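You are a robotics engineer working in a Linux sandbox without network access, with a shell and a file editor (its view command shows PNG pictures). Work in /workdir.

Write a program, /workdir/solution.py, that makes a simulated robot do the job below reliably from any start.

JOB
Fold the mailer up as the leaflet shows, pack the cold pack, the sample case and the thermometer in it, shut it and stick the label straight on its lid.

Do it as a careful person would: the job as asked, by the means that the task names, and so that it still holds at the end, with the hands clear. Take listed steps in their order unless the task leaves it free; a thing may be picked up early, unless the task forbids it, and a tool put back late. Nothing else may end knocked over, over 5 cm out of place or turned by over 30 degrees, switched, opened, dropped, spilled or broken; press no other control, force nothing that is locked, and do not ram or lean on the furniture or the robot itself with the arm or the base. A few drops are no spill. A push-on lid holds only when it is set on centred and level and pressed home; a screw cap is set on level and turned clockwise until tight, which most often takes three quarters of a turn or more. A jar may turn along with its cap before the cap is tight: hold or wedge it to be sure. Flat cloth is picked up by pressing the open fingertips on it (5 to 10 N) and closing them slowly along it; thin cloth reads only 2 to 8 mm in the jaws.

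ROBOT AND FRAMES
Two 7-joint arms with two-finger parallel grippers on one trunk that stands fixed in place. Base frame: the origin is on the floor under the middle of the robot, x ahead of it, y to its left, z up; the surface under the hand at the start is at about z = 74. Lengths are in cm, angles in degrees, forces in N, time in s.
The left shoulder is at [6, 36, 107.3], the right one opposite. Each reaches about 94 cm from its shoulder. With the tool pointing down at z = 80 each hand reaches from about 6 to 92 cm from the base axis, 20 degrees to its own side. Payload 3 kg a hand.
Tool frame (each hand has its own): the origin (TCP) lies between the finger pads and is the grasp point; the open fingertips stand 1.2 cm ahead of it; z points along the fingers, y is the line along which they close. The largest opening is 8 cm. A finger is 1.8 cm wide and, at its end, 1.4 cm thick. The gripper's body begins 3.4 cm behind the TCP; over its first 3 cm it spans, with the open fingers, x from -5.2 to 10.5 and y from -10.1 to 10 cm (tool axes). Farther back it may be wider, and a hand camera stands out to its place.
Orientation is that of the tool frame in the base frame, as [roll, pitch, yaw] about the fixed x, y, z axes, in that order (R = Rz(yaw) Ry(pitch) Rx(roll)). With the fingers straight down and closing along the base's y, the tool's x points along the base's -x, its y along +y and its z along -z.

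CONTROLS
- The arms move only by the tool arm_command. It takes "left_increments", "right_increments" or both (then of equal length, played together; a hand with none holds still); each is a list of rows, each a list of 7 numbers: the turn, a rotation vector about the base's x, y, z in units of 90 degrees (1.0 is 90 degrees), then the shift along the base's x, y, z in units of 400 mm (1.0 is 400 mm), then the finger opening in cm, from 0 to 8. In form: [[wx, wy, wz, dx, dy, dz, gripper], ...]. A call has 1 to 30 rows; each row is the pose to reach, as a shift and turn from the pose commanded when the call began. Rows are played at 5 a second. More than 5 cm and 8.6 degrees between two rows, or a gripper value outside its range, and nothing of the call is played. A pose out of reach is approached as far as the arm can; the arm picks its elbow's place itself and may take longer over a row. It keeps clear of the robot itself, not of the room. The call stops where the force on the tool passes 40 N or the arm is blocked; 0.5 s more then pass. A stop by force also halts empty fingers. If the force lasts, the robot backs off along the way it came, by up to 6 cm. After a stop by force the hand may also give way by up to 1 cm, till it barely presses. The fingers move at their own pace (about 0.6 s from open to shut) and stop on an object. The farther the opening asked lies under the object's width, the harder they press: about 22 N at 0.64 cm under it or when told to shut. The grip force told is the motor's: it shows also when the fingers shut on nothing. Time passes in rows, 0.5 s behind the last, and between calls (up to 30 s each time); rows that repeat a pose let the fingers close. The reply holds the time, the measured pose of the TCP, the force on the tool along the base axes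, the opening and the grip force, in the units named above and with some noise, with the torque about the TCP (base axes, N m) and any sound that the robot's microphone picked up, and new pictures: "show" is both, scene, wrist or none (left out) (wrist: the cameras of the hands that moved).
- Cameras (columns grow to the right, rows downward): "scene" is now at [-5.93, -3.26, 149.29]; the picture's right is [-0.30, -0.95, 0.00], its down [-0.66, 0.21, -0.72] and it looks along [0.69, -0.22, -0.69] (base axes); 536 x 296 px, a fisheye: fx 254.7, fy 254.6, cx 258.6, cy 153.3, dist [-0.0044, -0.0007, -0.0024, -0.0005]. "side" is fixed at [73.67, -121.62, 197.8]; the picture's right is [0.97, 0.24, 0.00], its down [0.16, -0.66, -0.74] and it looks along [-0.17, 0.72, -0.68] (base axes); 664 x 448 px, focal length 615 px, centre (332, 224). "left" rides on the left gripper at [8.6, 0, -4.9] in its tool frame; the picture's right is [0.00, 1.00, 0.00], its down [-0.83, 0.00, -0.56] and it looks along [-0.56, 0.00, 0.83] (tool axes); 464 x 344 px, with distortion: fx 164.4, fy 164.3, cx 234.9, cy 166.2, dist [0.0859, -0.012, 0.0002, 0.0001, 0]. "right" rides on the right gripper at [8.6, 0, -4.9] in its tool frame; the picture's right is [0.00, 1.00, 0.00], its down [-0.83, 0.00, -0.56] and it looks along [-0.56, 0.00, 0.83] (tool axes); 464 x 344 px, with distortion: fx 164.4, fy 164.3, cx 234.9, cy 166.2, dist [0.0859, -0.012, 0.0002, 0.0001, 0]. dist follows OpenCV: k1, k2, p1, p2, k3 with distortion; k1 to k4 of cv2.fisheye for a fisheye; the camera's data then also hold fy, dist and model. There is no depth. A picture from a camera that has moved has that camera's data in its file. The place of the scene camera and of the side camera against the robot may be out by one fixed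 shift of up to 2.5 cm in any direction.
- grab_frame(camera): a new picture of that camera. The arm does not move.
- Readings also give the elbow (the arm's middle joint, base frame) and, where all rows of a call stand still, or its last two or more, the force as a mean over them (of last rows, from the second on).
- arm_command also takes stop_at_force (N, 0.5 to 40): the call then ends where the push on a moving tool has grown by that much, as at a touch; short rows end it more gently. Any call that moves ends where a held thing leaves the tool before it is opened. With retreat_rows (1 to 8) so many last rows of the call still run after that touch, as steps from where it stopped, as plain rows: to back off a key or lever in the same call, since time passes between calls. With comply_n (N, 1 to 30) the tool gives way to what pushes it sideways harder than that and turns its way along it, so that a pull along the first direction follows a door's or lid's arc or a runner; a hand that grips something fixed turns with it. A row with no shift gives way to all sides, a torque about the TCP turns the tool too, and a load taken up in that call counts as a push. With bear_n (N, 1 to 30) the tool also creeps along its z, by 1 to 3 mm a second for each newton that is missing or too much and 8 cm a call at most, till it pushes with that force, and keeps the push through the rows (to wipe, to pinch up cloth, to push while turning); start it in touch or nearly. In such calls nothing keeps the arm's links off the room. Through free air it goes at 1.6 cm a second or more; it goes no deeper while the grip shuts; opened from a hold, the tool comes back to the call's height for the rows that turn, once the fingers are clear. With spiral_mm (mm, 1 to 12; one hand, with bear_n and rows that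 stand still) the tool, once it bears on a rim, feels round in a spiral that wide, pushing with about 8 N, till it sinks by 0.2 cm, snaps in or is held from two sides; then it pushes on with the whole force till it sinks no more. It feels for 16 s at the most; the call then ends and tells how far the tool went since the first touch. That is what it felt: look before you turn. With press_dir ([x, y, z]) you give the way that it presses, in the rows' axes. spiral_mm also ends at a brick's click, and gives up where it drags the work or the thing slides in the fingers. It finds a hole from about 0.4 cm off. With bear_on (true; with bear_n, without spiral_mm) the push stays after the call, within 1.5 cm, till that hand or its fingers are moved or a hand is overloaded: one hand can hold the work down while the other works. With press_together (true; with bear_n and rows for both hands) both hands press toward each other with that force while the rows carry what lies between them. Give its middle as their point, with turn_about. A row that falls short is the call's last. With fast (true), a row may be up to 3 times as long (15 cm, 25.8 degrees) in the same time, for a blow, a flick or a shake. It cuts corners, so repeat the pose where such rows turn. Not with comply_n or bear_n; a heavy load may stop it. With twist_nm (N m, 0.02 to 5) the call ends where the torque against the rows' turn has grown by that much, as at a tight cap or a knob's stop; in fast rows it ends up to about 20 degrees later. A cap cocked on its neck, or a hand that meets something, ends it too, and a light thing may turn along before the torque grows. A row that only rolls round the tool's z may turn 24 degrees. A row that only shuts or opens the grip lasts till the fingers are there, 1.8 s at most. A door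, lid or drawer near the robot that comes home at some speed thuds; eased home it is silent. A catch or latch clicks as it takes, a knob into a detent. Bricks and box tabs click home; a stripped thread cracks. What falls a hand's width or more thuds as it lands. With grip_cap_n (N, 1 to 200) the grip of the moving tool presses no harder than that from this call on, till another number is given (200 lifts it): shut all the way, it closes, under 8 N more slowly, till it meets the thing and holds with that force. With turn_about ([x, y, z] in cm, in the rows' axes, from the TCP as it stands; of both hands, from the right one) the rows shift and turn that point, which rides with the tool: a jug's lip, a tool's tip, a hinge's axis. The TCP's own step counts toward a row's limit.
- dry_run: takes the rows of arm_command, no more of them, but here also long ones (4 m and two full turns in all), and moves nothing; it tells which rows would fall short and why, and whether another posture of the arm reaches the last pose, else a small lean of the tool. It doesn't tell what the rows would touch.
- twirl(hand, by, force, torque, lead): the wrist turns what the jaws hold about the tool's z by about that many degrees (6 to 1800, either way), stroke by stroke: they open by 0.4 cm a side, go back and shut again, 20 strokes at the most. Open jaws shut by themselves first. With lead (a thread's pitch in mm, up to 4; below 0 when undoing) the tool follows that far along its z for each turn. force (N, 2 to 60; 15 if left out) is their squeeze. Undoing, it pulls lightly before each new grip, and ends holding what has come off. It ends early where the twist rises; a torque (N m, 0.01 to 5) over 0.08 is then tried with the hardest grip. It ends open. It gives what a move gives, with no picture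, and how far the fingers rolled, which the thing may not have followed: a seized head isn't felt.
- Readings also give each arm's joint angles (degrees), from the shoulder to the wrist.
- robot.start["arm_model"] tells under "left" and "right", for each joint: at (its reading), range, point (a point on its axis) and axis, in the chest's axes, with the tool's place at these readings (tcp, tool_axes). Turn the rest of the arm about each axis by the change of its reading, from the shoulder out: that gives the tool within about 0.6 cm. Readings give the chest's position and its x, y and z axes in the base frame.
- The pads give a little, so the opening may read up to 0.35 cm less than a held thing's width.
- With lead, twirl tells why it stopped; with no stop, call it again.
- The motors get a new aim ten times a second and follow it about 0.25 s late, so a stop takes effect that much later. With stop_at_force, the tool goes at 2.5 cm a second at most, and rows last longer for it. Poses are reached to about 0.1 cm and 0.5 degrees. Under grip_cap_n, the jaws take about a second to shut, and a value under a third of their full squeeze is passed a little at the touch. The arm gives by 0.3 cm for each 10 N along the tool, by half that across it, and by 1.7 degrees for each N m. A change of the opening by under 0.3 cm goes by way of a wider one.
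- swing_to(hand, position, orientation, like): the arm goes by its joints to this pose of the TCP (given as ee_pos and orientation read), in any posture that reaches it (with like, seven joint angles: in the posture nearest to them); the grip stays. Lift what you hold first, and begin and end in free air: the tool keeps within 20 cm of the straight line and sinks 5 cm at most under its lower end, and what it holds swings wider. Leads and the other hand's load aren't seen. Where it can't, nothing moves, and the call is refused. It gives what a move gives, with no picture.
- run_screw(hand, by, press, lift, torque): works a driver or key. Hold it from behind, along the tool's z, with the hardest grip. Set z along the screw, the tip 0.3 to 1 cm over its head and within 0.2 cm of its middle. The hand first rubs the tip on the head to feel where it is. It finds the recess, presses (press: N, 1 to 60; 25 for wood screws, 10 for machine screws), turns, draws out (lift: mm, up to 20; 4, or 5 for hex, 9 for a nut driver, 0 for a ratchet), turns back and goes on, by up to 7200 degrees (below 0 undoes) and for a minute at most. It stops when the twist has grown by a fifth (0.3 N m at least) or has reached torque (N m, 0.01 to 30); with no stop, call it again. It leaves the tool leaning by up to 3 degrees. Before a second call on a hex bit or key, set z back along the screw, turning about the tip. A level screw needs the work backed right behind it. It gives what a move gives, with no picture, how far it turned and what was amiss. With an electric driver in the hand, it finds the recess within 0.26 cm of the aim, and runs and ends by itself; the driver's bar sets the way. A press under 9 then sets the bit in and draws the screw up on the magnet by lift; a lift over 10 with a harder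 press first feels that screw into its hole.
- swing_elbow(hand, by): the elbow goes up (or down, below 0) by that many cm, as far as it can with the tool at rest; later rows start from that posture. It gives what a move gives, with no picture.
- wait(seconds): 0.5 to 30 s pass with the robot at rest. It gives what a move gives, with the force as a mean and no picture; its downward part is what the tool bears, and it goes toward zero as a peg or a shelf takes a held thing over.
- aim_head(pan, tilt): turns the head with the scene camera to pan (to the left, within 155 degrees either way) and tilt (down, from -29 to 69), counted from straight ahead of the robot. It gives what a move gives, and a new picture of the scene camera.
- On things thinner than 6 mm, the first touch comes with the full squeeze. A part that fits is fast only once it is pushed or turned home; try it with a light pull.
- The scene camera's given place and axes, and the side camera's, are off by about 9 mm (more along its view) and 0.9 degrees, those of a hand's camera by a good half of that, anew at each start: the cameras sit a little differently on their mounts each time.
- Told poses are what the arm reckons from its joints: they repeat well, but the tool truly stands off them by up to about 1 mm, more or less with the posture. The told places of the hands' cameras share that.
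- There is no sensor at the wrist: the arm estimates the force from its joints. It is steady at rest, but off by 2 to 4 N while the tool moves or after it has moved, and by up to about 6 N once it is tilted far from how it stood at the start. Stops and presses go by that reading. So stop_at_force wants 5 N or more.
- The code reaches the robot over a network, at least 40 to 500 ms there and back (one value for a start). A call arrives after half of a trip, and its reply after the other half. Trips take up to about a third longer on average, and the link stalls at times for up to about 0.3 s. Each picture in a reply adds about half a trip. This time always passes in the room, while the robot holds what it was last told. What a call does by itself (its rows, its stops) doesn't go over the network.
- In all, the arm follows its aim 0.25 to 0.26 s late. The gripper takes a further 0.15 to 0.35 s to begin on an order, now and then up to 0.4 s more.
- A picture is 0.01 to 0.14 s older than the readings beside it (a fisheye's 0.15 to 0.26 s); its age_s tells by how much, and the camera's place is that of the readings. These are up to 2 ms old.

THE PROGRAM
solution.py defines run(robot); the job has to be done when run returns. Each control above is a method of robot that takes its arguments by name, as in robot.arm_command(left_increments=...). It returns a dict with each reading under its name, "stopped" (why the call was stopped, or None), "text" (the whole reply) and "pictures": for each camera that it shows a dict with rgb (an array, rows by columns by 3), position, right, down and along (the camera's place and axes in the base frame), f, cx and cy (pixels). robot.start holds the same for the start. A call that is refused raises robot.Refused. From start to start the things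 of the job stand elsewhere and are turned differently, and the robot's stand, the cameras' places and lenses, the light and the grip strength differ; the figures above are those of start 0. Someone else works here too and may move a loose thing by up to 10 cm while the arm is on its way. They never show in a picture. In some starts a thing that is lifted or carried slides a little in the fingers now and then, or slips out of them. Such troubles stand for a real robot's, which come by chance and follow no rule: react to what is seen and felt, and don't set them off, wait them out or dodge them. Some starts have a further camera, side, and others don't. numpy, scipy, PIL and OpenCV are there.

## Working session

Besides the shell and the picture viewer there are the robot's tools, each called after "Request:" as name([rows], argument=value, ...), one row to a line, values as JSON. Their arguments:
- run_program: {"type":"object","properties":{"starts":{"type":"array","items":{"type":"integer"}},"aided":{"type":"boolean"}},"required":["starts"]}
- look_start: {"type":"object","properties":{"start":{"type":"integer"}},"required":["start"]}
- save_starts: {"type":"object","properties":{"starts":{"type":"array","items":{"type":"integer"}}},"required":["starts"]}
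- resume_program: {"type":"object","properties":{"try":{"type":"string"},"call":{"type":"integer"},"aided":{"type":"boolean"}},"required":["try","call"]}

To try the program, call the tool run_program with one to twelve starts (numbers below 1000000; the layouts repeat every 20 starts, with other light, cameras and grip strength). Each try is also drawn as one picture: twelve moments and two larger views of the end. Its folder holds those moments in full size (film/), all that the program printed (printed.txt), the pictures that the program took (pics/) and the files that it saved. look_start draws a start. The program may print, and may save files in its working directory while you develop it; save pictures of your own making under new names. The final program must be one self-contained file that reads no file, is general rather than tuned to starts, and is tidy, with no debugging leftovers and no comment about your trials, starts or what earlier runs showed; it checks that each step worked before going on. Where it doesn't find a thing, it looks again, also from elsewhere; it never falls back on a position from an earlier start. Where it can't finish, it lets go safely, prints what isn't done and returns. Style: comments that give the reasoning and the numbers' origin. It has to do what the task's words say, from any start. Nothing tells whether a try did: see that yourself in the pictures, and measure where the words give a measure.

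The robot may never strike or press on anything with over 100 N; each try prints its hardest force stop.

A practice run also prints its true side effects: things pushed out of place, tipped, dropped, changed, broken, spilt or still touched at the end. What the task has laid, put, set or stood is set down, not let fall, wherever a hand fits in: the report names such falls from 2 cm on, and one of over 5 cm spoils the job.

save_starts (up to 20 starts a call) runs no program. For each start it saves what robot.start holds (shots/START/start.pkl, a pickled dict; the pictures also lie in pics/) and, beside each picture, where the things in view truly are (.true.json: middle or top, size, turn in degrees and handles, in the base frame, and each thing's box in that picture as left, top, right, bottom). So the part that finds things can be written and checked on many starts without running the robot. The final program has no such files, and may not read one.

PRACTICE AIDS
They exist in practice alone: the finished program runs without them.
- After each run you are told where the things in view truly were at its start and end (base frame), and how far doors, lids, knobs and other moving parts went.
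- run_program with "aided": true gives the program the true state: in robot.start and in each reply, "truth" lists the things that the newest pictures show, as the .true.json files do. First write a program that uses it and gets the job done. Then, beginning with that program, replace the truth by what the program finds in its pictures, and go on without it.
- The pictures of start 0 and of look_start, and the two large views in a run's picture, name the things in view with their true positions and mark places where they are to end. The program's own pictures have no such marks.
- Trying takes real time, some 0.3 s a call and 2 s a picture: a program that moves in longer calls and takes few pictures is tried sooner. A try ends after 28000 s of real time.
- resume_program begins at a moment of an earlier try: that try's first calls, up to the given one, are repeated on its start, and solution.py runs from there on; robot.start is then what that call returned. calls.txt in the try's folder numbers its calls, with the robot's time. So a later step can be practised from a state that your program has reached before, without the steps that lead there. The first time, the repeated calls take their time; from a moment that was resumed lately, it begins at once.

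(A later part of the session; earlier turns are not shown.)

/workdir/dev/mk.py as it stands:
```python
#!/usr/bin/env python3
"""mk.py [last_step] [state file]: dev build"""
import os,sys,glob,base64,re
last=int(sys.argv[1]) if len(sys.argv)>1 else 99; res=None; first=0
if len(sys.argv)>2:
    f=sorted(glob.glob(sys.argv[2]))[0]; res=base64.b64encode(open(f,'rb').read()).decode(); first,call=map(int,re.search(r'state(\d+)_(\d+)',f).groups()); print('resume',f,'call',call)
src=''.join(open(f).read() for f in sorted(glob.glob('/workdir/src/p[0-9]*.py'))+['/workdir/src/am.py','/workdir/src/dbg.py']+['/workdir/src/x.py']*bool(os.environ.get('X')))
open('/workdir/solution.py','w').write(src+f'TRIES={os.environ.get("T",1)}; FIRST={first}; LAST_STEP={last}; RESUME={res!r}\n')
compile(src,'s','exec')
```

```bash
cd /workdir; cut -c1-220 runs/085_start52/log.txt
```

```text
== 9 lock the right side call 402 t=714
  k41r 0.97 46,7,-90 err 0.1,-0.5,-0.4 F=86 B=86 LT=81/80 RFE=92/92 RBE=91/92 RO=53/51 RT=102/63 RI=2/3
  k42r 0.97 46,7,-90 err 0.1,-0.4,-0.4 F=86/87 LFE=90/90 LBE=90/90 LO=90/90 LI=99/99
  k43r 0.97 46,7,-90 err 0.1,-0.4,-0.2 B=86/86
  k44r 0.95 47,7,-91 err 0.1,-0.3,-0.6
   TEXT 429 lock_side:1522 roll_flap:1424 stopped in row 5 (right hand): the force on the tool passed its limit at 42 N (the readings are from after the stop); the commanded pose is now the measured one
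FAIL Failed('the arm stopped: stopped in row 5 (right hand): the force on the tool passed its limit at 42 N (the readings are from after the stop); the commanded pose is now the measured one') lock_side:1522 roll_flap:14
  truth BW=86 FW=87 LBE=90 LFE=90 LIW=99 LOW=90 LWT=81 RBE=90 RFE=88 RIW=19 ROW=52 RWT=64 [46.4, 7.6, 74.2] -90.0
PRINT Could not lock the right side: the arm stopped: stopped in row 5 (right hand): the force on the tool passed its limit at 42 N (the readings are from after the stop); the commanded pose is now the measured one.
== 9 lock the right side call 459 t=794
  k45r 0.97 47,7,-90 err 0.1,-0.3,-0.4 F=86 B=90 RFE=92/88 RO=52/51 RI=72/19
  k46r 0.97 47,7,-90 err 0.1,-0.3,-0.4 F=85/87
  k47r 0.97 47,7,-90 err 0.1,-0.3,-0.2 B=88/91
  k48r 0.95 47,7,-91 err 0.1,-0.2,-0.6
   TEXT 495 roll_flap:1425 seat_tabs:1471 heard: click, click
  k49r 1.00 47,7,-91 err 0.1,-0.2,-0.8 RI=99/89
== 10 set the box straight call 504 t=870
  k50r 1.00 48,-3,-90 err -0.0,-0.1,-0.2
```

```bash
cd /workdir; T=4 dev/mk.py && cd dev && timeout 500 python3 sim.py 15 13 | head -20
```

```text
# 15 calls 498 29s
15 lift_front_wall:1325 near 12.7
15 lock_side:1522 roll_flap:1424 near 13.0
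# 13 calls 504 32s
13 lift_front_wall:1325 near 12.9
```

Request:
run_program(starts=[60,61,62,63,65,67,68,71,72,73,74,75], aided=true)

```text
start 60: the program ran to its end; ended at 1061 s after 629 calls; force stops 1, the hardest at 40 N; side effects: send logger was dropped, not set down; thermometer was let fall 8 cm into its place; picture: runs/086_start60/film.png
truly, at the start (base frame, cm): mailer middle [49.9, 4.4, 74.1], turned 162.0 degrees; cold pack middle [59.8, 40.0, 74.9], turned -135.0 degrees; mailer inside top [49.7, 4.0, 74.3], turned 162.0 degrees; sample case middle [45.7, 44.7, 75.0], turned -59.0 degrees; thermometer middle [53.7, 23.0, 74.8], turned 170.0 degrees; label middle [50.3, -37.3, 81.5], turned -69.0 degrees; mailer leaflet middle [84.7, 1.9, 87.3], turned -91.0 degrees; mailer left inner wall middle [69.3, -1.8, 74.1], turned to 0.0 degrees (shut 90.0, open 0.0); mailer left wall top middle [66.0, -0.8, 74.1], turned to 0.0 degrees (shut 90.0, open 0.0); mailer left outer wall middle [62.7, 0.3, 74.1], turned to 0.0 degrees (shut 90.0, open 0.0); mailer left back ear middle [59.2, -8.5, 74.1], turned to 0.0 degrees (shut 90.0, open 0.0); mailer left front ear middle [65.0, 9.4, 74.1], turned to -0.0 degrees (shut 90.0, open 0.0); mailer left lid wing middle [55.0, -17.3, 74.1], turned to 0.0 degrees (shut 90.0, open 0.0); mailer back wall middle [46.9, -4.7, 74.1], turned to -0.0 degrees (shut 90.0, open 0.0); mailer right front ear middle [40.5, 17.3, 74.1], turned to -0.0 degrees (shut 90.0, open 0.0); mailer front wall middle [52.8, 13.5, 74.1], turned to 0.0 degrees (shut 90.0, open 0.0)
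truly, at the end (base frame, cm): mailer middle [49.0, -6.3, 74.1], turned -92.0 degrees; cold pack middle [50.0, -10.0, 75.2], turned -92.0 degrees; mailer inside top [49.4, -6.3, 74.3], turned -92.0 degrees; sample case middle [49.6, -0.6, 75.3], turned -90.0 degrees; thermometer middle [61.2, 30.0, 75.6], turned 126.0 degrees; label middle [50.3, -37.3, 81.5], turned -69.0 degrees; mailer right lid wing middle [56.0, -18.1, 86.8], turned to 0.1 degrees (shut 90.0, open 0.0); label feeder middle [53.6, -36.1, 77.7], turned -69.0 degrees; mailer right wall top middle [48.7, -16.3, 80.5], turned to 89.2 degrees (shut 90.0, open 0.0); mailer tuck flap middle [57.1, -6.6, 95.7], turned to 1.4 degrees (shut 90.0, open 0.0); mailer right outer wall middle [48.7, -16.6, 77.3], turned to 89.5 degrees (shut 90.0, open 0.0); mailer right inner wall middle [48.7, -15.9, 77.4], turned to 90.2 degrees (shut 90.0, open 0.0); mailer lid middle [56.4, -6.5, 86.7], turned to -0.4 degrees (shut 90.0, open 0.0); mailer left lid wing middle [56.8, 5.0, 86.8], turned to 0.4 degrees (shut 90.0, open 0.0); mailer left wall top middle [49.4, 3.7, 80.5], turned to 86.2 degrees (shut 90.0, open 0.0); mailer front wall middle [42.5, -6.1, 77.3], turned to 87.1 degrees (shut 90.0, open 0.0)
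truly, parts that move: mailer left inner wall turns from 90 (shut) to 0 (open) degrees: 0 at the start, 0 to 110.5 on the way, 93.1 at the end; mailer left wall top turns from 90 (shut) to 0 (open) degrees: 0 at the start, 0 to 97.7 on the way, 86.2 at the end; mailer left outer wall turns from 90 (shut) to 0 (open) degrees: 0 at the start, -0.1 to 93.8 on the way, 89.5 at the end; mailer left back ear turns from 90 (shut) to 0 (open) degrees: 0 at the start, 0 to 169.4 on the way, 89.5 at the end; mailer left front ear turns from 90 (shut) to 0 (open) degrees: -0 at the start, -0 to 169.6 on the way, 89.5 at the end; mailer left lid wing turns from 90 (shut) to 0 (open) degrees: 0 at the start, 0 to 0.7 on the way, 0.4 at the end; mailer back wall turns from 90 (shut) to 0 (open) degrees: -0 at the start, -0 to 136.2 on the way, 85.6 at the end; mailer right front ear turns from 90 (shut) to 0 (open) degrees: -0 at the start, -0 to 172 on the way, 89.5 at the end

start 61: the program ran to its end; ended at 1225 s after 621 calls; force stops 0; side effects: none; picture: runs/086_start61/film.png
truly, at the start (base frame, cm): mailer middle [39.5, -2.0, 74.1], turned -118.0 degrees; cold pack middle [60.0, 33.8, 74.9], turned 33.0 degrees; mailer inside top [39.8, -2.2, 74.3], turned -118.0 degrees; sample case middle [40.0, 28.3, 75.0], turned -10.0 degrees; thermometer middle [44.4, 43.6, 74.8], turned 95.0 degrees; label middle [51.0, -34.4, 81.5], turned -114.0 degrees; mailer tuck flap middle [64.1, -15.3, 74.1], turned to -0.0 degrees (shut 90.0, open 0.0); mailer lid middle [56.2, -11.0, 74.1], turned to -0.0 degrees (shut 90.0, open 0.0); mailer right lid wing middle [50.8, -21.2, 74.1], turned to 0.0 degrees (shut 90.0, open 0.0); mailer left lid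 wing middle [61.7, -0.9, 74.1], turned to 0.0 degrees (shut 90.0, open 0.0); mailer back wall middle [47.9, -6.5, 74.1], turned to -0.0 degrees (shut 90.0, open 0.0); label feeder middle [54.3, -35.8, 77.7], turned -114.0 degrees; mailer left inner wall middle [49.2, 16.0, 74.1], turned to 0.0 degrees (shut 90.0, open 0.0); mailer leaflet middle [84.6, 0.0, 87.3], turned -90.0 degrees; mailer right back ear middle [41.7, -17.8, 74.1], turned to 0.0 degrees (shut 90.0, open 0.0); mailer left wall top middle [47.5, 12.9, 74.1], turned to 0.0 degrees (shut 90.0, open 0.0)
truly, at the end (base frame, cm): mailer middle [48.0, -3.1, 74.1], turned -90.0 degrees; cold pack middle [48.7, -8.0, 75.2], turned 91.0 degrees; mailer inside top [48.4, -3.1, 74.3], turned -90.0 degrees; sample case middle [48.4, 1.6, 75.3], turned 90.0 degrees; thermometer middle [48.3, -3.1, 75.1], turned -92.0 degrees; label middle [47.5, -4.7, 80.4], turned -89.0 degrees; label feeder middle [54.3, -35.8, 77.7], turned -114.0 degrees; mailer right wall top middle [48.0, -13.1, 80.5], turned to 87.5 degrees (shut 90.0, open 0.0); mailer right outer wall middle [48.0, -13.5, 77.3], turned to 89.5 degrees (shut 90.0, open 0.0); mailer right front ear middle [44.2, -13.1, 77.4], turned to 89.6 degrees (shut 90.0, open 0.0); mailer right lid wing middle [48.2, -12.3, 77.9], turned to 89.1 degrees (shut 90.0, open 0.0); mailer right inner wall middle [48.0, -12.7, 77.4], turned to 91.8 degrees (shut 90.0, open 0.0); mailer right back ear middle [51.6, -13.1, 77.2], turned to 89.6 degrees (shut 90.0, open 0.0); mailer left wall top middle [47.9, 6.9, 80.5], turned to 85.4 degrees (shut 90.0, open 0.0); mailer left outer wall middle [47.9, 7.3, 77.3], turned to 89.6 degrees (shut 90.0, open 0.0); mailer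 left front ear middle [44.1, 6.9, 77.4], turned to 89.5 degrees (shut 90.0, open 0.0)
truly, parts that move: mailer tuck flap turns from 90 (shut) to 0 (open) degrees: -0 at the start, -0 to 106.7 on the way, 86.2 at the end; mailer lid turns from 90 (shut) to 0 (open) degrees: -0 at the start, -1.4 to 93.1 on the way, 93.1 at the end; mailer right lid wing turns from 90 (shut) to 0 (open) degrees: 0 at the start, 0 to 165.7 on the way, 89.1 at the end; mailer left lid wing turns from 90 (shut) to 0 (open) degrees: 0 at the start, 0 to 164.7 on the way, 89.1 at the end; mailer back wall turns from 90 (shut) to 0 (open) degrees: -0 at the start, -0 to 136 on the way, 89 at the end; mailer left inner wall turns from 90 (shut) to 0 (open) degrees: 0 at the start, 0 to 110.4 on the way, 93.9 at the end; mailer right back ear turns from 90 (shut) to 0 (open) degrees: 0 at the start, 0 to 163.3 on the way, 89.6 at the end; mailer left wall top turns from 90 (shut) to 0 (open) degrees: 0 at the start, 0 to 98.2 on the way, 85.4 at the end

start 62: the program ran to its end; ended at 1291 s after 656 calls; force stops 0; side effects: none; picture: runs/086_start62/film.png
truly, at the start (base frame, cm): mailer middle [52.9, -2.4, 74.1], turned -90.0 degrees; cold pack middle [56.8, 33.9, 74.9], turned 95.0 degrees; mailer inside top [53.3, -2.4, 74.3], turned -90.0 degrees; sample case middle [69.3, 25.7, 75.0], turned -29.0 degrees; thermometer middle [67.8, 41.1, 74.8], turned 145.0 degrees; label middle [60.2, -29.9, 81.5], turned -124.0 degrees; mailer right wall top middle [52.8, -19.3, 74.1], turned to 0.0 degrees (shut 90.0, open 0.0); mailer right inner wall middle [52.7, -22.8, 74.1], turned to 0.0 degrees (shut 90.0, open 0.0); mailer right outer wall middle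 [52.8, -15.9, 74.1], turned to 0.0 degrees (shut 90.0, open 0.0); label feeder middle [63.1, -31.9, 77.7], turned -124.0 degrees; mailer right back ear middle [62.2, -15.3, 74.1], turned to 0.0 degrees (shut 90.0, open 0.0); mailer right front ear middle [43.4, -15.1, 74.1], turned to -0.0 degrees (shut 90.0, open 0.0); mailer right lid wing middle [71.9, -14.1, 74.1], turned to 0.0 degrees (shut 90.0, open 0.0); mailer back wall middle [62.4, -2.4, 74.1], turned to -0.0 degrees (shut 90.0, open 0.0); mailer front wall middle [43.4, -2.3, 74.1], turned to 0.0 degrees (shut 90.0, open 0.0); mailer left inner wall middle [53.0, 18.1, 74.1], turned to 0.0 degrees (shut 90.0, open 0.0)
truly, at the end (base frame, cm): mailer middle [47.6, -2.9, 74.1], turned -90.0 degrees; cold pack middle [47.7, -7.7, 75.2], turned -89.0 degrees; mailer inside top [48.0, -2.9, 74.3], turned -90.0 degrees; sample case middle [47.7, 1.9, 75.3], turned -90.0 degrees; thermometer middle [47.9, -2.9, 75.1], turned -90.0 degrees; label middle [47.3, -4.5, 80.4], turned -88.0 degrees; mailer right wall top middle [47.6, -13.0, 80.5], turned to 89.8 degrees (shut 90.0, open 0.0); label feeder middle [63.2, -31.9, 77.7], turned -125.0 degrees; mailer right outer wall middle [47.6, -13.3, 77.3], turned to 89.5 degrees (shut 90.0, open 0.0); mailer right front ear middle [43.8, -13.0, 77.4], turned to 89.6 degrees (shut 90.0, open 0.0); mailer right lid wing middle [47.9, -12.1, 77.9], turned to 90.9 degrees (shut 90.0, open 0.0); mailer right inner wall middle [47.6, -12.6, 77.4], turned to 89.5 degrees (shut 90.0, open 0.0); mailer right back ear middle [51.3, -12.9, 77.2], turned to 89.5 degrees (shut 90.0, open 0.0); mailer left wall top middle [47.6, 7.1, 80.5], turned to 78.1 degrees (shut 90.0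, open 0.0); mailer left outer wall middle [47.6, 7.4, 77.3], turned to 89.7 degrees (shut 90.0, open 0.0); mailer left front ear middle [43.8, 7.1, 77.4], turned to 89.5 degrees (shut 90.0, open 0.0)
truly, parts that move: mailer right wall top turns from 90 (shut) to 0 (open) degrees: 0 at the start, 0 to 98.5 on the way, 89.8 at the end; mailer right inner wall turns from 90 (shut) to 0 (open) degrees: 0 at the start, 0 to 109.5 on the way, 89.5 at the end; mailer right outer wall turns from 90 (shut) to 0 (open) degrees: 0 at the start, -0.6 to 90.6 on the way, 89.5 at the end; mailer right back ear turns from 90 (shut) to 0 (open) degrees: 0 at the start, 0 to 163.3 on the way, 89.5 at the end; mailer right front ear turns from 90 (shut) to 0 (open) degrees: -0 at the start, -0 to 171.9 on the way, 89.6 at the end; mailer right lid wing turns from 90 (shut) to 0 (open) degrees: 0 at the start, 0 to 170.2 on the way, 90.9 at the end; mailer back wall turns from 90 (shut) to 0 (open) degrees: -0 at the start, -0 to 135.8 on the way, 88.5 at the end; mailer front wall turns from 90 (shut) to 0 (open) degrees: 0 at the start, -19.6 to 121.7 on the way, 84.6 at the end

start 63: the program ran to its end; ended at 1391 s after 701 calls; force stops 0; side effects: none; picture: runs/086_start63/film.png
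truly, at the start (base frame, cm): mailer middle [53.0, -7.0, 74.1], turned 91.0 degrees; cold pack middle [58.0, 27.2, 74.9], turned -149.0 degrees; mailer inside top [52.6, -7.0, 74.3], turned 91.0 degrees; sample case middle [40.2, 41.2, 75.0], turned -103.0 degrees; thermometer middle [38.9, 20.8, 74.8], turned -99.0 degrees; label middle [35.3, -35.4, 81.5], turned -125.0 degrees; mailer right inner wall middle [52.6, 13.4, 74.1], turned to 0.0 degrees (shut 90.0, open 0.0); mailer right wall top middle [52.7, 10.0, 74.1], turned to 0.0 degrees (shut 90.0, open 0.0); mailer left wall top middle [53.2, -24.0, 74.1], turned to 0.0 degrees (shut 90.0, open 0.0); mailer left outer wall middle [53.2, -20.5, 74.1], turned to 0.0 degrees (shut 90.0, open 0.0); mailer left inner wall middle [53.3, -27.4, 74.1], turned to 0.0 degrees (shut 90.0, open 0.0); mailer left front ear middle [62.6, -19.7, 74.1], turned to -0.0 degrees (shut 90.0, open 0.0); mailer right outer wall middle [52.7, 6.5, 74.1], turned to 0.0 degrees (shut 90.0, open 0.0); mailer right front ear middle [62.2, 6.0, 74.1], turned to -0.0 degrees (shut 90.0, open 0.0); mailer left back ear middle [43.7, -20.0, 74.1], turned to 0.0 degrees (shut 90.0, open 0.0); mailer leaflet middle [77.0, 4.7, 87.3], turned -88.0 degrees
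truly, at the end (base frame, cm): mailer middle [47.7, -3.1, 74.1], turned -89.0 degrees; cold pack middle [48.6, -8.1, 75.2], turned -89.0 degrees; mailer inside top [48.1, -3.1, 74.3], turned -89.0 degrees; sample case middle [48.4, 1.5, 75.3], turned -89.0 degrees; thermometer middle [48.2, -3.2, 75.1], turned -88.0 degrees; label middle [47.4, -4.6, 80.4], turned -89.0 degrees; label feeder middle [38.2, -37.5, 77.7], turned -125.0 degrees; mailer right wall top middle [48.0, -13.1, 80.5], turned to 88.4 degrees (shut 90.0, open 0.0); mailer right outer wall middle [48.0, -13.4, 77.3], turned to 89.5 degrees (shut 90.0, open 0.0); mailer right front ear middle [44.1, -13.2, 77.4], turned to 89.6 degrees (shut 90.0, open 0.0); mailer right lid wing middle [48.2, -12.3, 77.9], turned to 90.6 degrees (shut 90.0, open 0.0); mailer right inner wall middle [48.0, -12.7, 77.4], turned to 91.0 degrees (shut 90.0, open 0.0); mailer right back ear middle [51.6, -13.0, 77.2], turned to 89.6 degrees (shut 90.0, open 0.0); mailer left wall top middle [47.5, 6.9, 80.5], turned to 84.1 degrees (shut 90.0, open 0.0); mailer left outer wall middle [47.5, 7.3, 77.3], turned to 89.6 degrees (shut 90.0, open 0.0); mailer left front ear middle [43.7, 6.8, 77.4], turned to 89.5 degrees (shut 90.0, open 0.0)
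truly, parts that move: mailer right inner wall turns from 90 (shut) to 0 (open) degrees: 0 at the start, 0 to 111 on the way, 91 at the end; mailer right wall top turns from 90 (shut) to 0 (open) degrees: 0 at the start, -0.1 to 98.3 on the way, 88.4 at the end; mailer left wall top turns from 90 (shut) to 0 (open) degrees: 0 at the start, -0.1 to 97.9 on the way, 84.1 at the end; mailer left outer wall turns from 90 (shut) to 0 (open) degrees: 0 at the start, -0.3 to 93.5 on the way, 89.6 at the end; mailer left inner wall turns from 90 (shut) to 0 (open) degrees: 0 at the start, 0 to 111.4 on the way, 95.2 at the end; mailer left front ear turns from 90 (shut) to 0 (open) degrees: -0 at the start, -0 to 168.1 on the way, 89.5 at the end; mailer right outer wall turns from 90 (shut) to 0 (open) degrees: 0 at the start, -0.9 to 90.5 on the way, 89.5 at the end; mailer right front ear turns from 90 (shut) to 0 (open) degrees: -0 at the start, -0 to 172 on the way, 89.6 at the end

start 65: the program ran to its end; ended at 1182 s after 649 calls; force stops 0; side effects: none; picture: runs/086_start65/film.png
truly, at the start (base frame, cm): mailer middle [37.0, -1.4, 74.1], turned -85.0 degrees; cold pack middle [48.1, 35.5, 74.9], turned -144.0 degrees; mailer inside top [37.4, -1.4, 74.3], turned -85.0 degrees; sample case middle [34.5, 32.2, 75.0], turned -101.0 degrees; thermometer middle [57.7, 28.6, 74.8], turned -161.0 degrees; label middle [60.8, -24.7, 81.5], turned -81.0 degrees; mailer left lid wing middle [55.0, 11.6, 74.1], turned to 0.0 degrees (shut 90.0, open 0.0); mailer left back ear middle [45.3, 12.2, 74.1], turned to 0.0 degrees (shut 90.0, open 0.0); mailer left inner wall middle [35.3, 18.9, 74.1], turned to 0.0 degrees (shut 90.0,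 open 0.0); mailer right lid wing middle [56.9, -11.4, 74.1], turned to 0.0 degrees (shut 90.0, open 0.0); mailer right back ear middle [47.4, -13.5, 74.1], turned to 0.0 degrees (shut 90.0, open 0.0); label feeder middle [64.3, -24.2, 77.7], turned -81.0 degrees; mailer left wall top middle [35.6, 15.5, 74.1], turned to 0.0 degrees (shut 90.0, open 0.0); mailer lid middle [55.8, 0.1, 74.1], turned to -0.0 degrees (shut 90.0, open 0.0); mailer back wall middle [46.5, -0.6, 74.1], turned to -0.0 degrees (shut 90.0, open 0.0); mailer left outer wall middle [35.9, 12.0, 74.1], turned to 0.0 degrees (shut 90.0, open 0.0)
truly, at the end (base frame, cm): mailer middle [47.5, -2.3, 74.1], turned -89.0 degrees; cold pack middle [48.2, -7.1, 75.2], turned -90.0 degrees; mailer inside top [47.9, -2.3, 74.3], turned -89.0 degrees; sample case middle [47.3, 2.4, 75.3], turned -90.0 degrees; label middle [47.2, -3.9, 80.4], turned -89.0 degrees; mailer right wall top middle [47.5, -12.3, 80.5], turned to 88.1 degrees (shut 90.0, open 0.0); mailer right outer wall middle [47.6, -12.6, 77.3], turned to 89.5 degrees (shut 90.0, open 0.0); label feeder middle [64.3, -24.2, 77.7], turned -81.0 degrees; mailer right lid wing middle [47.8, -11.5, 77.9], turned to 89.1 degrees (shut 90.0, open 0.0); mailer right front ear middle [43.7, -12.3, 77.4], turned to 89.6 degrees (shut 90.0, open 0.0); mailer right inner wall middle [47.5, -11.9, 77.4], turned to 91.2 degrees (shut 90.0, open 0.0); mailer left wall top middle [47.4, 7.8, 80.5], turned to 83.7 degrees (shut 90.0, open 0.0); mailer left outer wall middle [47.4, 8.1, 77.3], turned to 89.6 degrees (shut 90.0, open 0.0); mailer left front ear middle [43.5, 7.7, 77.4], turned to 89.5 degrees (shut 90.0, open 0.0); mailer left inner wall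 middle [47.4, 7.4, 77.4], turned to 95.6 degrees (shut 90.0, open 0.0); mailer lid middle [47.8, -2.3, 80.2], turned to 93.8 degrees (shut 90.0, open 0.0)
truly, parts that move: mailer left lid wing turns from 90 (shut) to 0 (open) degrees: 0 at the start, 0 to 165.3 on the way, 89.3 at the end; mailer left back ear turns from 90 (shut) to 0 (open) degrees: 0 at the start, 0 to 171 on the way, 89.6 at the end; mailer left inner wall turns from 90 (shut) to 0 (open) degrees: 0 at the start, 0 to 111.8 on the way, 95.6 at the end; mailer right lid wing turns from 90 (shut) to 0 (open) degrees: 0 at the start, -0.8 to 164.6 on the way, 89.1 at the end; mailer right back ear turns from 90 (shut) to 0 (open) degrees: 0 at the start, 0 to 163.3 on the way, 89.6 at the end; mailer left wall top turns from 90 (shut) to 0 (open) degrees: 0 at the start, 0 to 85.6 on the way, 83.7 at the end; mailer lid turns from 90 (shut) to 0 (open) degrees: -0 at the start, -1.4 to 93.8 on the way, 93.8 at the end; mailer back wall turns from 90 (shut) to 0 (open) degrees: -0 at the start, -0.1 to 136.1 on the way, 88.3 at the end

start 67: the program ran to its end; ended at 1111 s after 641 calls; force stops 0; side effects: none; picture: runs/086_start67/film.png
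truly, at the start (base frame, cm): mailer middle [33.6, -3.5, 74.1], turned -101.0 degrees; cold pack middle [55.7, 29.5, 74.9], turned 17.0 degrees; mailer inside top [34.0, -3.5, 74.3], turned -101.0 degrees; sample case middle [29.1, 49.3, 75.0], turned -103.0 degrees; thermometer middle [27.1, 37.9, 74.8], turned 59.0 degrees; label middle [35.0, -34.9, 81.5], turned -88.0 degrees; mailer lid middle [52.2, -7.0, 74.1], turned to -0.0 degrees (shut 90.0, open 0.0); mailer back wall middle [43.0, -5.3, 74.1], turned to -0.0 degrees (shut 90.0, open 0.0); mailer left lid wing middle [54.5, 4.3, 74.1], turned to 0.0 degrees (shut 90.0, open 0.0); mailer right lid wing middle [50.2, -18.4, 74.1], turned to 0.0 degrees (shut 90.0, open 0.0); mailer tuck flap middle [61.1, -8.7, 74.1], turned to -0.0 degrees (shut 90.0, open 0.0); mailer left back ear middle [45.3, 7.4, 74.1], turned to 0.0 degrees (shut 90.0, open 0.0); mailer right back ear middle [40.5, -17.9, 74.1], turned to 0.0 degrees (shut 90.0, open 0.0); mailer left outer wall middle [36.2, 9.8, 74.1], turned to 0.0 degrees (shut 90.0, open 0.0); mailer right outer wall middle [31.1, -16.7, 74.1], turned to 0.0 degrees (shut 90.0, open 0.0); mailer left wall top middle [36.8, 13.2, 74.1], turned to 0.0 degrees (shut 90.0, open 0.0)
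truly, at the end (base frame, cm): mailer middle [47.6, -2.7, 74.1], turned -90.0 degrees; cold pack middle [47.8, -7.5, 75.2], turned -90.0 degrees; mailer inside top [48.0, -2.7, 74.3], turned -90.0 degrees; thermometer middle [48.0, -2.6, 75.1], turned 91.0 degrees; label middle [47.0, -3.9, 80.4], turned -90.0 degrees; label feeder middle [38.6, -34.8, 77.7], turned -88.0 degrees; mailer right wall top middle [47.6, -12.8, 80.5], turned to 88.6 degrees (shut 90.0, open 0.0); mailer right outer wall middle [47.6, -13.1, 77.3], turned to 89.5 degrees (shut 90.0, open 0.0); mailer right lid wing middle [47.8, -11.9, 77.9], turned to 89.9 degrees (shut 90.0, open 0.0); mailer right front ear middle [43.8, -12.8, 77.4], turned to 89.6 degrees (shut 90.0, open 0.0); mailer right inner wall middle [47.6, -12.4, 77.4], turned to 90.7 degrees (shut 90.0, open 0.0); mailer right back ear middle [51.2, -12.7, 77.2], turned to 89.6 degrees (shut 90.0, open 0.0); mailer left wall top middle [47.5, 7.3, 80.5], turned to 83.4 degrees (shut 90.0, open 0.0); mailer left outer wall middle [47.5, 7.6, 77.3], turned to 89.6 degrees (shut 90.0, open 0.0); mailer left front ear middle [43.7, 7.3, 77.4], turned to 89.5 degrees (shut 90.0, open 0.0); mailer left lid wing middle [47.7, 6.5, 77.9], turned to 89.1 degrees (shut 90.0, open 0.0)
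truly, parts that move: mailer lid turns from 90 (shut) to 0 (open) degrees: -0 at the start, -1.5 to 92.9 on the way, 92.9 at the end; mailer back wall turns from 90 (shut) to 0 (open) degrees: -0 at the start, -0 to 136.2 on the way, 89.2 at the end; mailer left lid wing turns from 90 (shut) to 0 (open) degrees: 0 at the start, 0 to 165 on the way, 89.1 at the end; mailer right lid wing turns from 90 (shut) to 0 (open) degrees: 0 at the start, 0 to 166.2 on the way, 89.9 at the end; mailer tuck flap turns from 90 (shut) to 0 (open) degrees: -0 at the start, -0.2 to 107 on the way, 86.3 at the end; mailer left back ear turns from 90 (shut) to 0 (open) degrees: 0 at the start, 0 to 170.5 on the way, 89.6 at the end; mailer right back ear turns from 90 (shut) to 0 (open) degrees: 0 at the start, 0 to 163.6 on the way, 89.6 at the end; mailer left outer wall turns from 90 (shut) to 0 (open) degrees: 0 at the start, -0.1 to 93.9 on the way, 89.6 at the end

start 68: the program ran to its end; ended at 1100 s after 641 calls; force stops 0; side effects: none; picture: runs/086_start68/film.png
truly, at the start (base frame, cm): mailer middle [37.8, -4.3, 74.1], turned -78.0 degrees; cold pack middle [33.5, 32.3, 74.9], turned 127.0 degrees; mailer inside top [38.2, -4.2, 74.3], turned -78.0 degrees; sample case middle [51.3, 37.5, 75.0], turned -67.0 degrees; thermometer middle [43.9, 47.2, 74.8], turned -26.0 degrees; label middle [60.2, -28.3, 81.5], turned -61.0 degrees; mailer right lid wing middle [58.9, -11.7, 74.1], turned to 0.0 degrees (shut 90.0, open 0.0); mailer right back ear middle [49.7, -15.0, 74.1], turned to 0.0 degrees (shut 90.0, open 0.0); label feeder middle [63.3, -26.6, 77.7], turned -61.0 degrees; mailer lid middle [56.4, -0.4, 74.1], turned to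 -0.0 degrees (shut 90.0, open 0.0); mailer back wall middle [47.2, -2.3, 74.1], turned to -0.0 degrees (shut 90.0, open 0.0); mailer right outer wall middle [40.6, -17.5, 74.1], turned to 0.0 degrees (shut 90.0, open 0.0); mailer right wall top middle [41.3, -20.9, 74.1], turned to 0.0 degrees (shut 90.0, open 0.0); mailer right inner wall middle [42.1, -24.3, 74.1], turned to 0.0 degrees (shut 90.0, open 0.0); mailer tuck flap middle [65.2, 1.5, 74.1], turned to -0.0 degrees (shut 90.0, open 0.0); mailer right front ear middle [31.3, -18.8, 74.1], turned to -0.0 degrees (shut 90.0, open 0.0)
truly, at the end (base frame, cm): mailer middle [47.6, -2.1, 74.1], turned -90.0 degrees; cold pack middle [47.9, -7.0, 75.2], turned 90.0 degrees; mailer inside top [48.0, -2.1, 74.3], turned -90.0 degrees; sample case middle [48.4, 2.6, 75.3], turned -91.0 degrees; thermometer middle [48.0, -2.2, 75.1], turned -91.0 degrees; label middle [47.6, -3.6, 80.4], turned -90.0 degrees; mailer right wall top middle [47.5, -12.1, 80.5], turned to 88.3 degrees (shut 90.0, open 0.0); label feeder middle [63.3, -26.6, 77.7], turned -61.0 degrees; mailer right outer wall middle [47.5, -12.5, 77.3], turned to 89.5 degrees (shut 90.0, open 0.0); mailer right lid wing middle [47.8, -11.3, 77.9], turned to 90.3 degrees (shut 90.0, open 0.0); mailer right front ear middle [43.7, -12.1, 77.4], turned to 89.6 degrees (shut 90.0, open 0.0); mailer right inner wall middle [47.5, -11.8, 77.4], turned to 91.1 degrees (shut 90.0, open 0.0); mailer right back ear middle [51.1, -12.1, 77.2], turned to 89.6 degrees (shut 90.0, open 0.0); mailer left wall top middle [47.6, 7.9, 80.5], turned to 84.8 degrees (shut 90.0, open 0.0); mailer left outer wall middle [47.6, 8.2, 77.3], turned to 89.6 degrees (shut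 90.0, open 0.0); mailer left front ear middle [43.8, 7.9, 77.4], turned to 89.5 degrees (shut 90.0, open 0.0)
truly, parts that move: mailer right lid wing turns from 90 (shut) to 0 (open) degrees: 0 at the start, 0 to 169.5 on the way, 90.3 at the end; mailer right back ear turns from 90 (shut) to 0 (open) degrees: 0 at the start, 0 to 164.4 on the way, 89.6 at the end; mailer lid turns from 90 (shut) to 0 (open) degrees: -0 at the start, -2 to 93 on the way, 93 at the end; mailer back wall turns from 90 (shut) to 0 (open) degrees: -0 at the start, -0 to 136 on the way, 89.1 at the end; mailer right outer wall turns from 90 (shut) to 0 (open) degrees: 0 at the start, -0.7 to 90.6 on the way, 89.5 at the end; mailer right wall top turns from 90 (shut) to 0 (open) degrees: 0 at the start, 0 to 96 on the way, 88.3 at the end; mailer right inner wall turns from 90 (shut) to 0 (open) degrees: 0 at the start, -0.1 to 115.7 on the way, 91.1 at the end; mailer tuck flap turns from 90 (shut) to 0 (open) degrees: -0 at the start, -0 to 106.5 on the way, 86.2 at the end

start 71: the program ran to its end; ended at 1134 s after 622 calls; force stops 1, the hardest at 40 N; side effects: none; picture: runs/086_start71/film.png
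truly, at the start (base frame, cm): mailer middle [38.5, 5.9, 74.1], turned -60.0 degrees; cold pack middle [44.0, 33.1, 74.9], turned 166.0 degrees; mailer inside top [38.8, 6.1, 74.3], turned -60.0 degrees; sample case middle [34.6, 38.7, 75.0], turned -167.0 degrees; thermometer middle [25.6, 40.4, 74.8], turned -44.0 degrees; label middle [31.8, -35.0, 81.5], turned -129.0 degrees; mailer leaflet middle [79.6, 0.0, 87.3], turned -90.0 degrees; mailer right lid wing middle [60.7, 5.4, 74.1], turned to 0.0 degrees (shut 90.0, open 0.0); mailer right back ear middle [53.0, -0.6, 74.1], turned to 0.0 degrees (shut 90.0, open 0.0); mailer lid middle [54.9, 15.3, 74.1], turned to -0.0 degrees (shut 90.0, open 0.0); mailer left lid wing middle [49.3, 25.4, 74.1], turned to 0.0 degrees (shut 90.0, open 0.0); mailer left back ear middle [40.3, 21.8, 74.1], turned to 0.0 degrees (shut 90.0, open 0.0); mailer left inner wall middle [28.3, 23.6, 74.1], turned to 0.0 degrees (shut 90.0, open 0.0); mailer back wall middle [46.8, 10.7, 74.1], turned to -0.0 degrees (shut 90.0, open 0.0); mailer tuck flap middle [62.7, 19.8, 74.1], turned to -0.0 degrees (shut 90.0, open 0.0); mailer right outer wall middle [45.2, -5.8, 74.1], turned to 0.0 degrees (shut 90.0, open 0.0)
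truly, at the end (base frame, cm): mailer middle [47.4, -3.3, 74.1], turned -89.0 degrees; cold pack middle [47.7, -8.0, 75.2], turned 90.0 degrees; mailer inside top [47.8, -3.3, 74.3], turned -89.0 degrees; sample case middle [47.6, 1.5, 75.3], turned -90.0 degrees; thermometer middle [47.6, -3.3, 75.1], turned -90.0 degrees; label middle [47.3, -4.8, 80.4], turned -89.0 degrees; mailer right wall top middle [47.6, -13.3, 80.5], turned to 89.9 degrees (shut 90.0, open 0.0); label feeder middle [34.6, -37.2, 77.7], turned -129.0 degrees; mailer right outer wall middle [47.6, -13.6, 77.3], turned to 89.5 degrees (shut 90.0, open 0.0); mailer right front ear middle [43.8, -13.4, 77.4], turned to 89.5 degrees (shut 90.0, open 0.0); mailer right lid wing middle [47.9, -12.5, 77.9], turned to 90.4 degrees (shut 90.0, open 0.0); mailer right inner wall middle [47.6, -12.9, 77.3], turned to 89.4 degrees (shut 90.0, open 0.0); mailer left wall top middle [47.3, 6.7, 80.5], turned to 85.3 degrees (shut 90.0, open 0.0); mailer left outer wall middle [47.3, 7.1, 77.3], turned to 89.6 degrees (shut 90.0, open 0.0); mailer left front ear middle [43.4, 6.7, 77.4], turned to 89.5 degrees (shut 90.0, open 0.0); mailer left lid wing middle [47.6, 5.9, 77.9], turned to 89.1 degrees (shut 90.0, open 0.0)
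truly, parts that move: mailer right lid wing turns from 90 (shut) to 0 (open) degrees: 0 at the start, 0 to 167.4 on the way, 90.4 at the end; mailer right back ear turns from 90 (shut) to 0 (open) degrees: 0 at the start, 0 to 163.5 on the way, 89.6 at the end; mailer lid turns from 90 (shut) to 0 (open) degrees: -0 at the start, -2.3 to 93.5 on the way, 93.5 at the end; mailer left lid wing turns from 90 (shut) to 0 (open) degrees: 0 at the start, 0 to 164.1 on the way, 89.1 at the end; mailer left back ear turns from 90 (shut) to 0 (open) degrees: 0 at the start, 0 to 170.9 on the way, 89.6 at the end; mailer left inner wall turns from 90 (shut) to 0 (open) degrees: 0 at the start, 0 to 111 on the way, 94 at the end; mailer back wall turns from 90 (shut) to 0 (open) degrees: -0 at the start, -0 to 136.3 on the way, 88.6 at the end; mailer tuck flap turns from 90 (shut) to 0 (open) degrees: -0 at the start, -0.2 to 106.8 on the way, 85.7 at the end

start 72: the program ran to its end; ended at 1138 s after 630 calls; force stops 0; side effects: none; picture: runs/086_start72/film.png
truly, at the start (base frame, cm): mailer middle [39.2, 4.1, 74.1], turned -113.0 degrees; cold pack middle [48.0, 34.2, 74.9], turned 38.0 degrees; mailer inside top [39.6, 3.9, 74.3], turned -113.0 degrees; sample case middle [38.7, 44.4, 75.0], turned 85.0 degrees; thermometer middle [49.7, 47.3, 74.8], turned 38.0 degrees; label middle [61.5, -30.8, 81.5], turned -80.0 degrees; mailer left inner wall middle [47.3, 22.9, 74.1], turned to 0.0 degrees (shut 90.0, open 0.0); mailer left wall top middle [45.9, 19.7, 74.1], turned to 0.0 degrees (shut 90.0, open 0.0); mailer left front ear middle [35.6, 19.6, 74.1], turned to -0.0 degrees (shut 90.0, open 0.0); mailer left outer wall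 middle [44.6, 16.5, 74.1], turned to 0.0 degrees (shut 90.0, open 0.0); mailer right back ear middle [42.9, -11.4, 74.1], turned to 0.0 degrees (shut 90.0, open 0.0); mailer right outer wall middle [33.9, -8.3, 74.1], turned to 0.0 degrees (shut 90.0, open 0.0); mailer back wall middle [48.0, 0.3, 74.1], turned to -0.0 degrees (shut 90.0, open 0.0); mailer right wall top middle [32.6, -11.5, 74.1], turned to 0.0 degrees (shut 90.0, open 0.0); mailer right inner wall middle [31.2, -14.7, 74.1], turned to 0.0 degrees (shut 90.0, open 0.0); mailer right lid wing middle [52.2, -14.0, 74.1], turned to 0.0 degrees (shut 90.0, open 0.0)
truly, at the end (base frame, cm): mailer middle [47.6, -3.1, 74.1], turned -90.0 degrees; cold pack middle [48.1, -7.8, 75.2], turned 90.0 degrees; mailer inside top [48.0, -3.1, 74.3], turned -90.0 degrees; sample case middle [47.8, 1.8, 75.3], turned -91.0 degrees; thermometer middle [48.2, -3.0, 75.1], turned 92.0 degrees; label middle [47.4, -4.6, 80.4], turned -89.0 degrees; mailer right wall top middle [47.7, -13.1, 80.5], turned to 88.6 degrees (shut 90.0, open 0.0); mailer right outer wall middle [47.7, -13.4, 77.3], turned to 89.5 degrees (shut 90.0, open 0.0); label feeder middle [65.0, -30.1, 77.7], turned -80.0 degrees; mailer right lid wing middle [48.0, -12.3, 77.9], turned to 89.1 degrees (shut 90.0, open 0.0); mailer right front ear middle [43.9, -13.1, 77.4], turned to 89.5 degrees (shut 90.0, open 0.0); mailer right inner wall middle [47.7, -12.7, 77.4], turned to 90.7 degrees (shut 90.0, open 0.0); mailer right back ear middle [51.3, -13.1, 77.3], turned to 89.5 degrees (shut 90.0, open 0.0); mailer left wall top middle [47.6, 7.0, 80.5], turned to 85.8 degrees (shut 90.0, open 0.0); mailer left outer wall middle [47.6, 7.3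, 77.3], turned to 89.5 degrees (shut 90.0, open 0.0); mailer left front ear middle [43.8, 6.9, 77.4], turned to 89.5 degrees (shut 90.0, open 0.0)
truly, parts that move: mailer left inner wall turns from 90 (shut) to 0 (open) degrees: 0 at the start, 0 to 110.6 on the way, 93.6 at the end; mailer left wall top turns from 90 (shut) to 0 (open) degrees: 0 at the start, 0 to 97.9 on the way, 85.8 at the end; mailer left front ear turns from 90 (shut) to 0 (open) degrees: -0 at the start, -0 to 168.8 on the way, 89.5 at the end; mailer left outer wall turns from 90 (shut) to 0 (open) degrees: 0 at the start, -0.1 to 93.8 on the way, 89.5 at the end; mailer right back ear turns from 90 (shut) to 0 (open) degrees: 0 at the start, 0 to 165 on the way, 89.5 at the end; mailer right outer wall turns from 90 (shut) to 0 (open) degrees: 0 at the start, -0.5 to 90.7 on the way, 89.5 at the end; mailer back wall turns from 90 (shut) to 0 (open) degrees: -0 at the start, -0 to 136 on the way, 88.2 at the end; mailer right wall top turns from 90 (shut) to 0 (open) degrees: 0 at the start, 0 to 95.9 on the way, 88.6 at the end

start 73: the program ran to its end; ended at 424 s after 278 calls; force stops 0; side effects: none; picture: runs/086_start73/film.png
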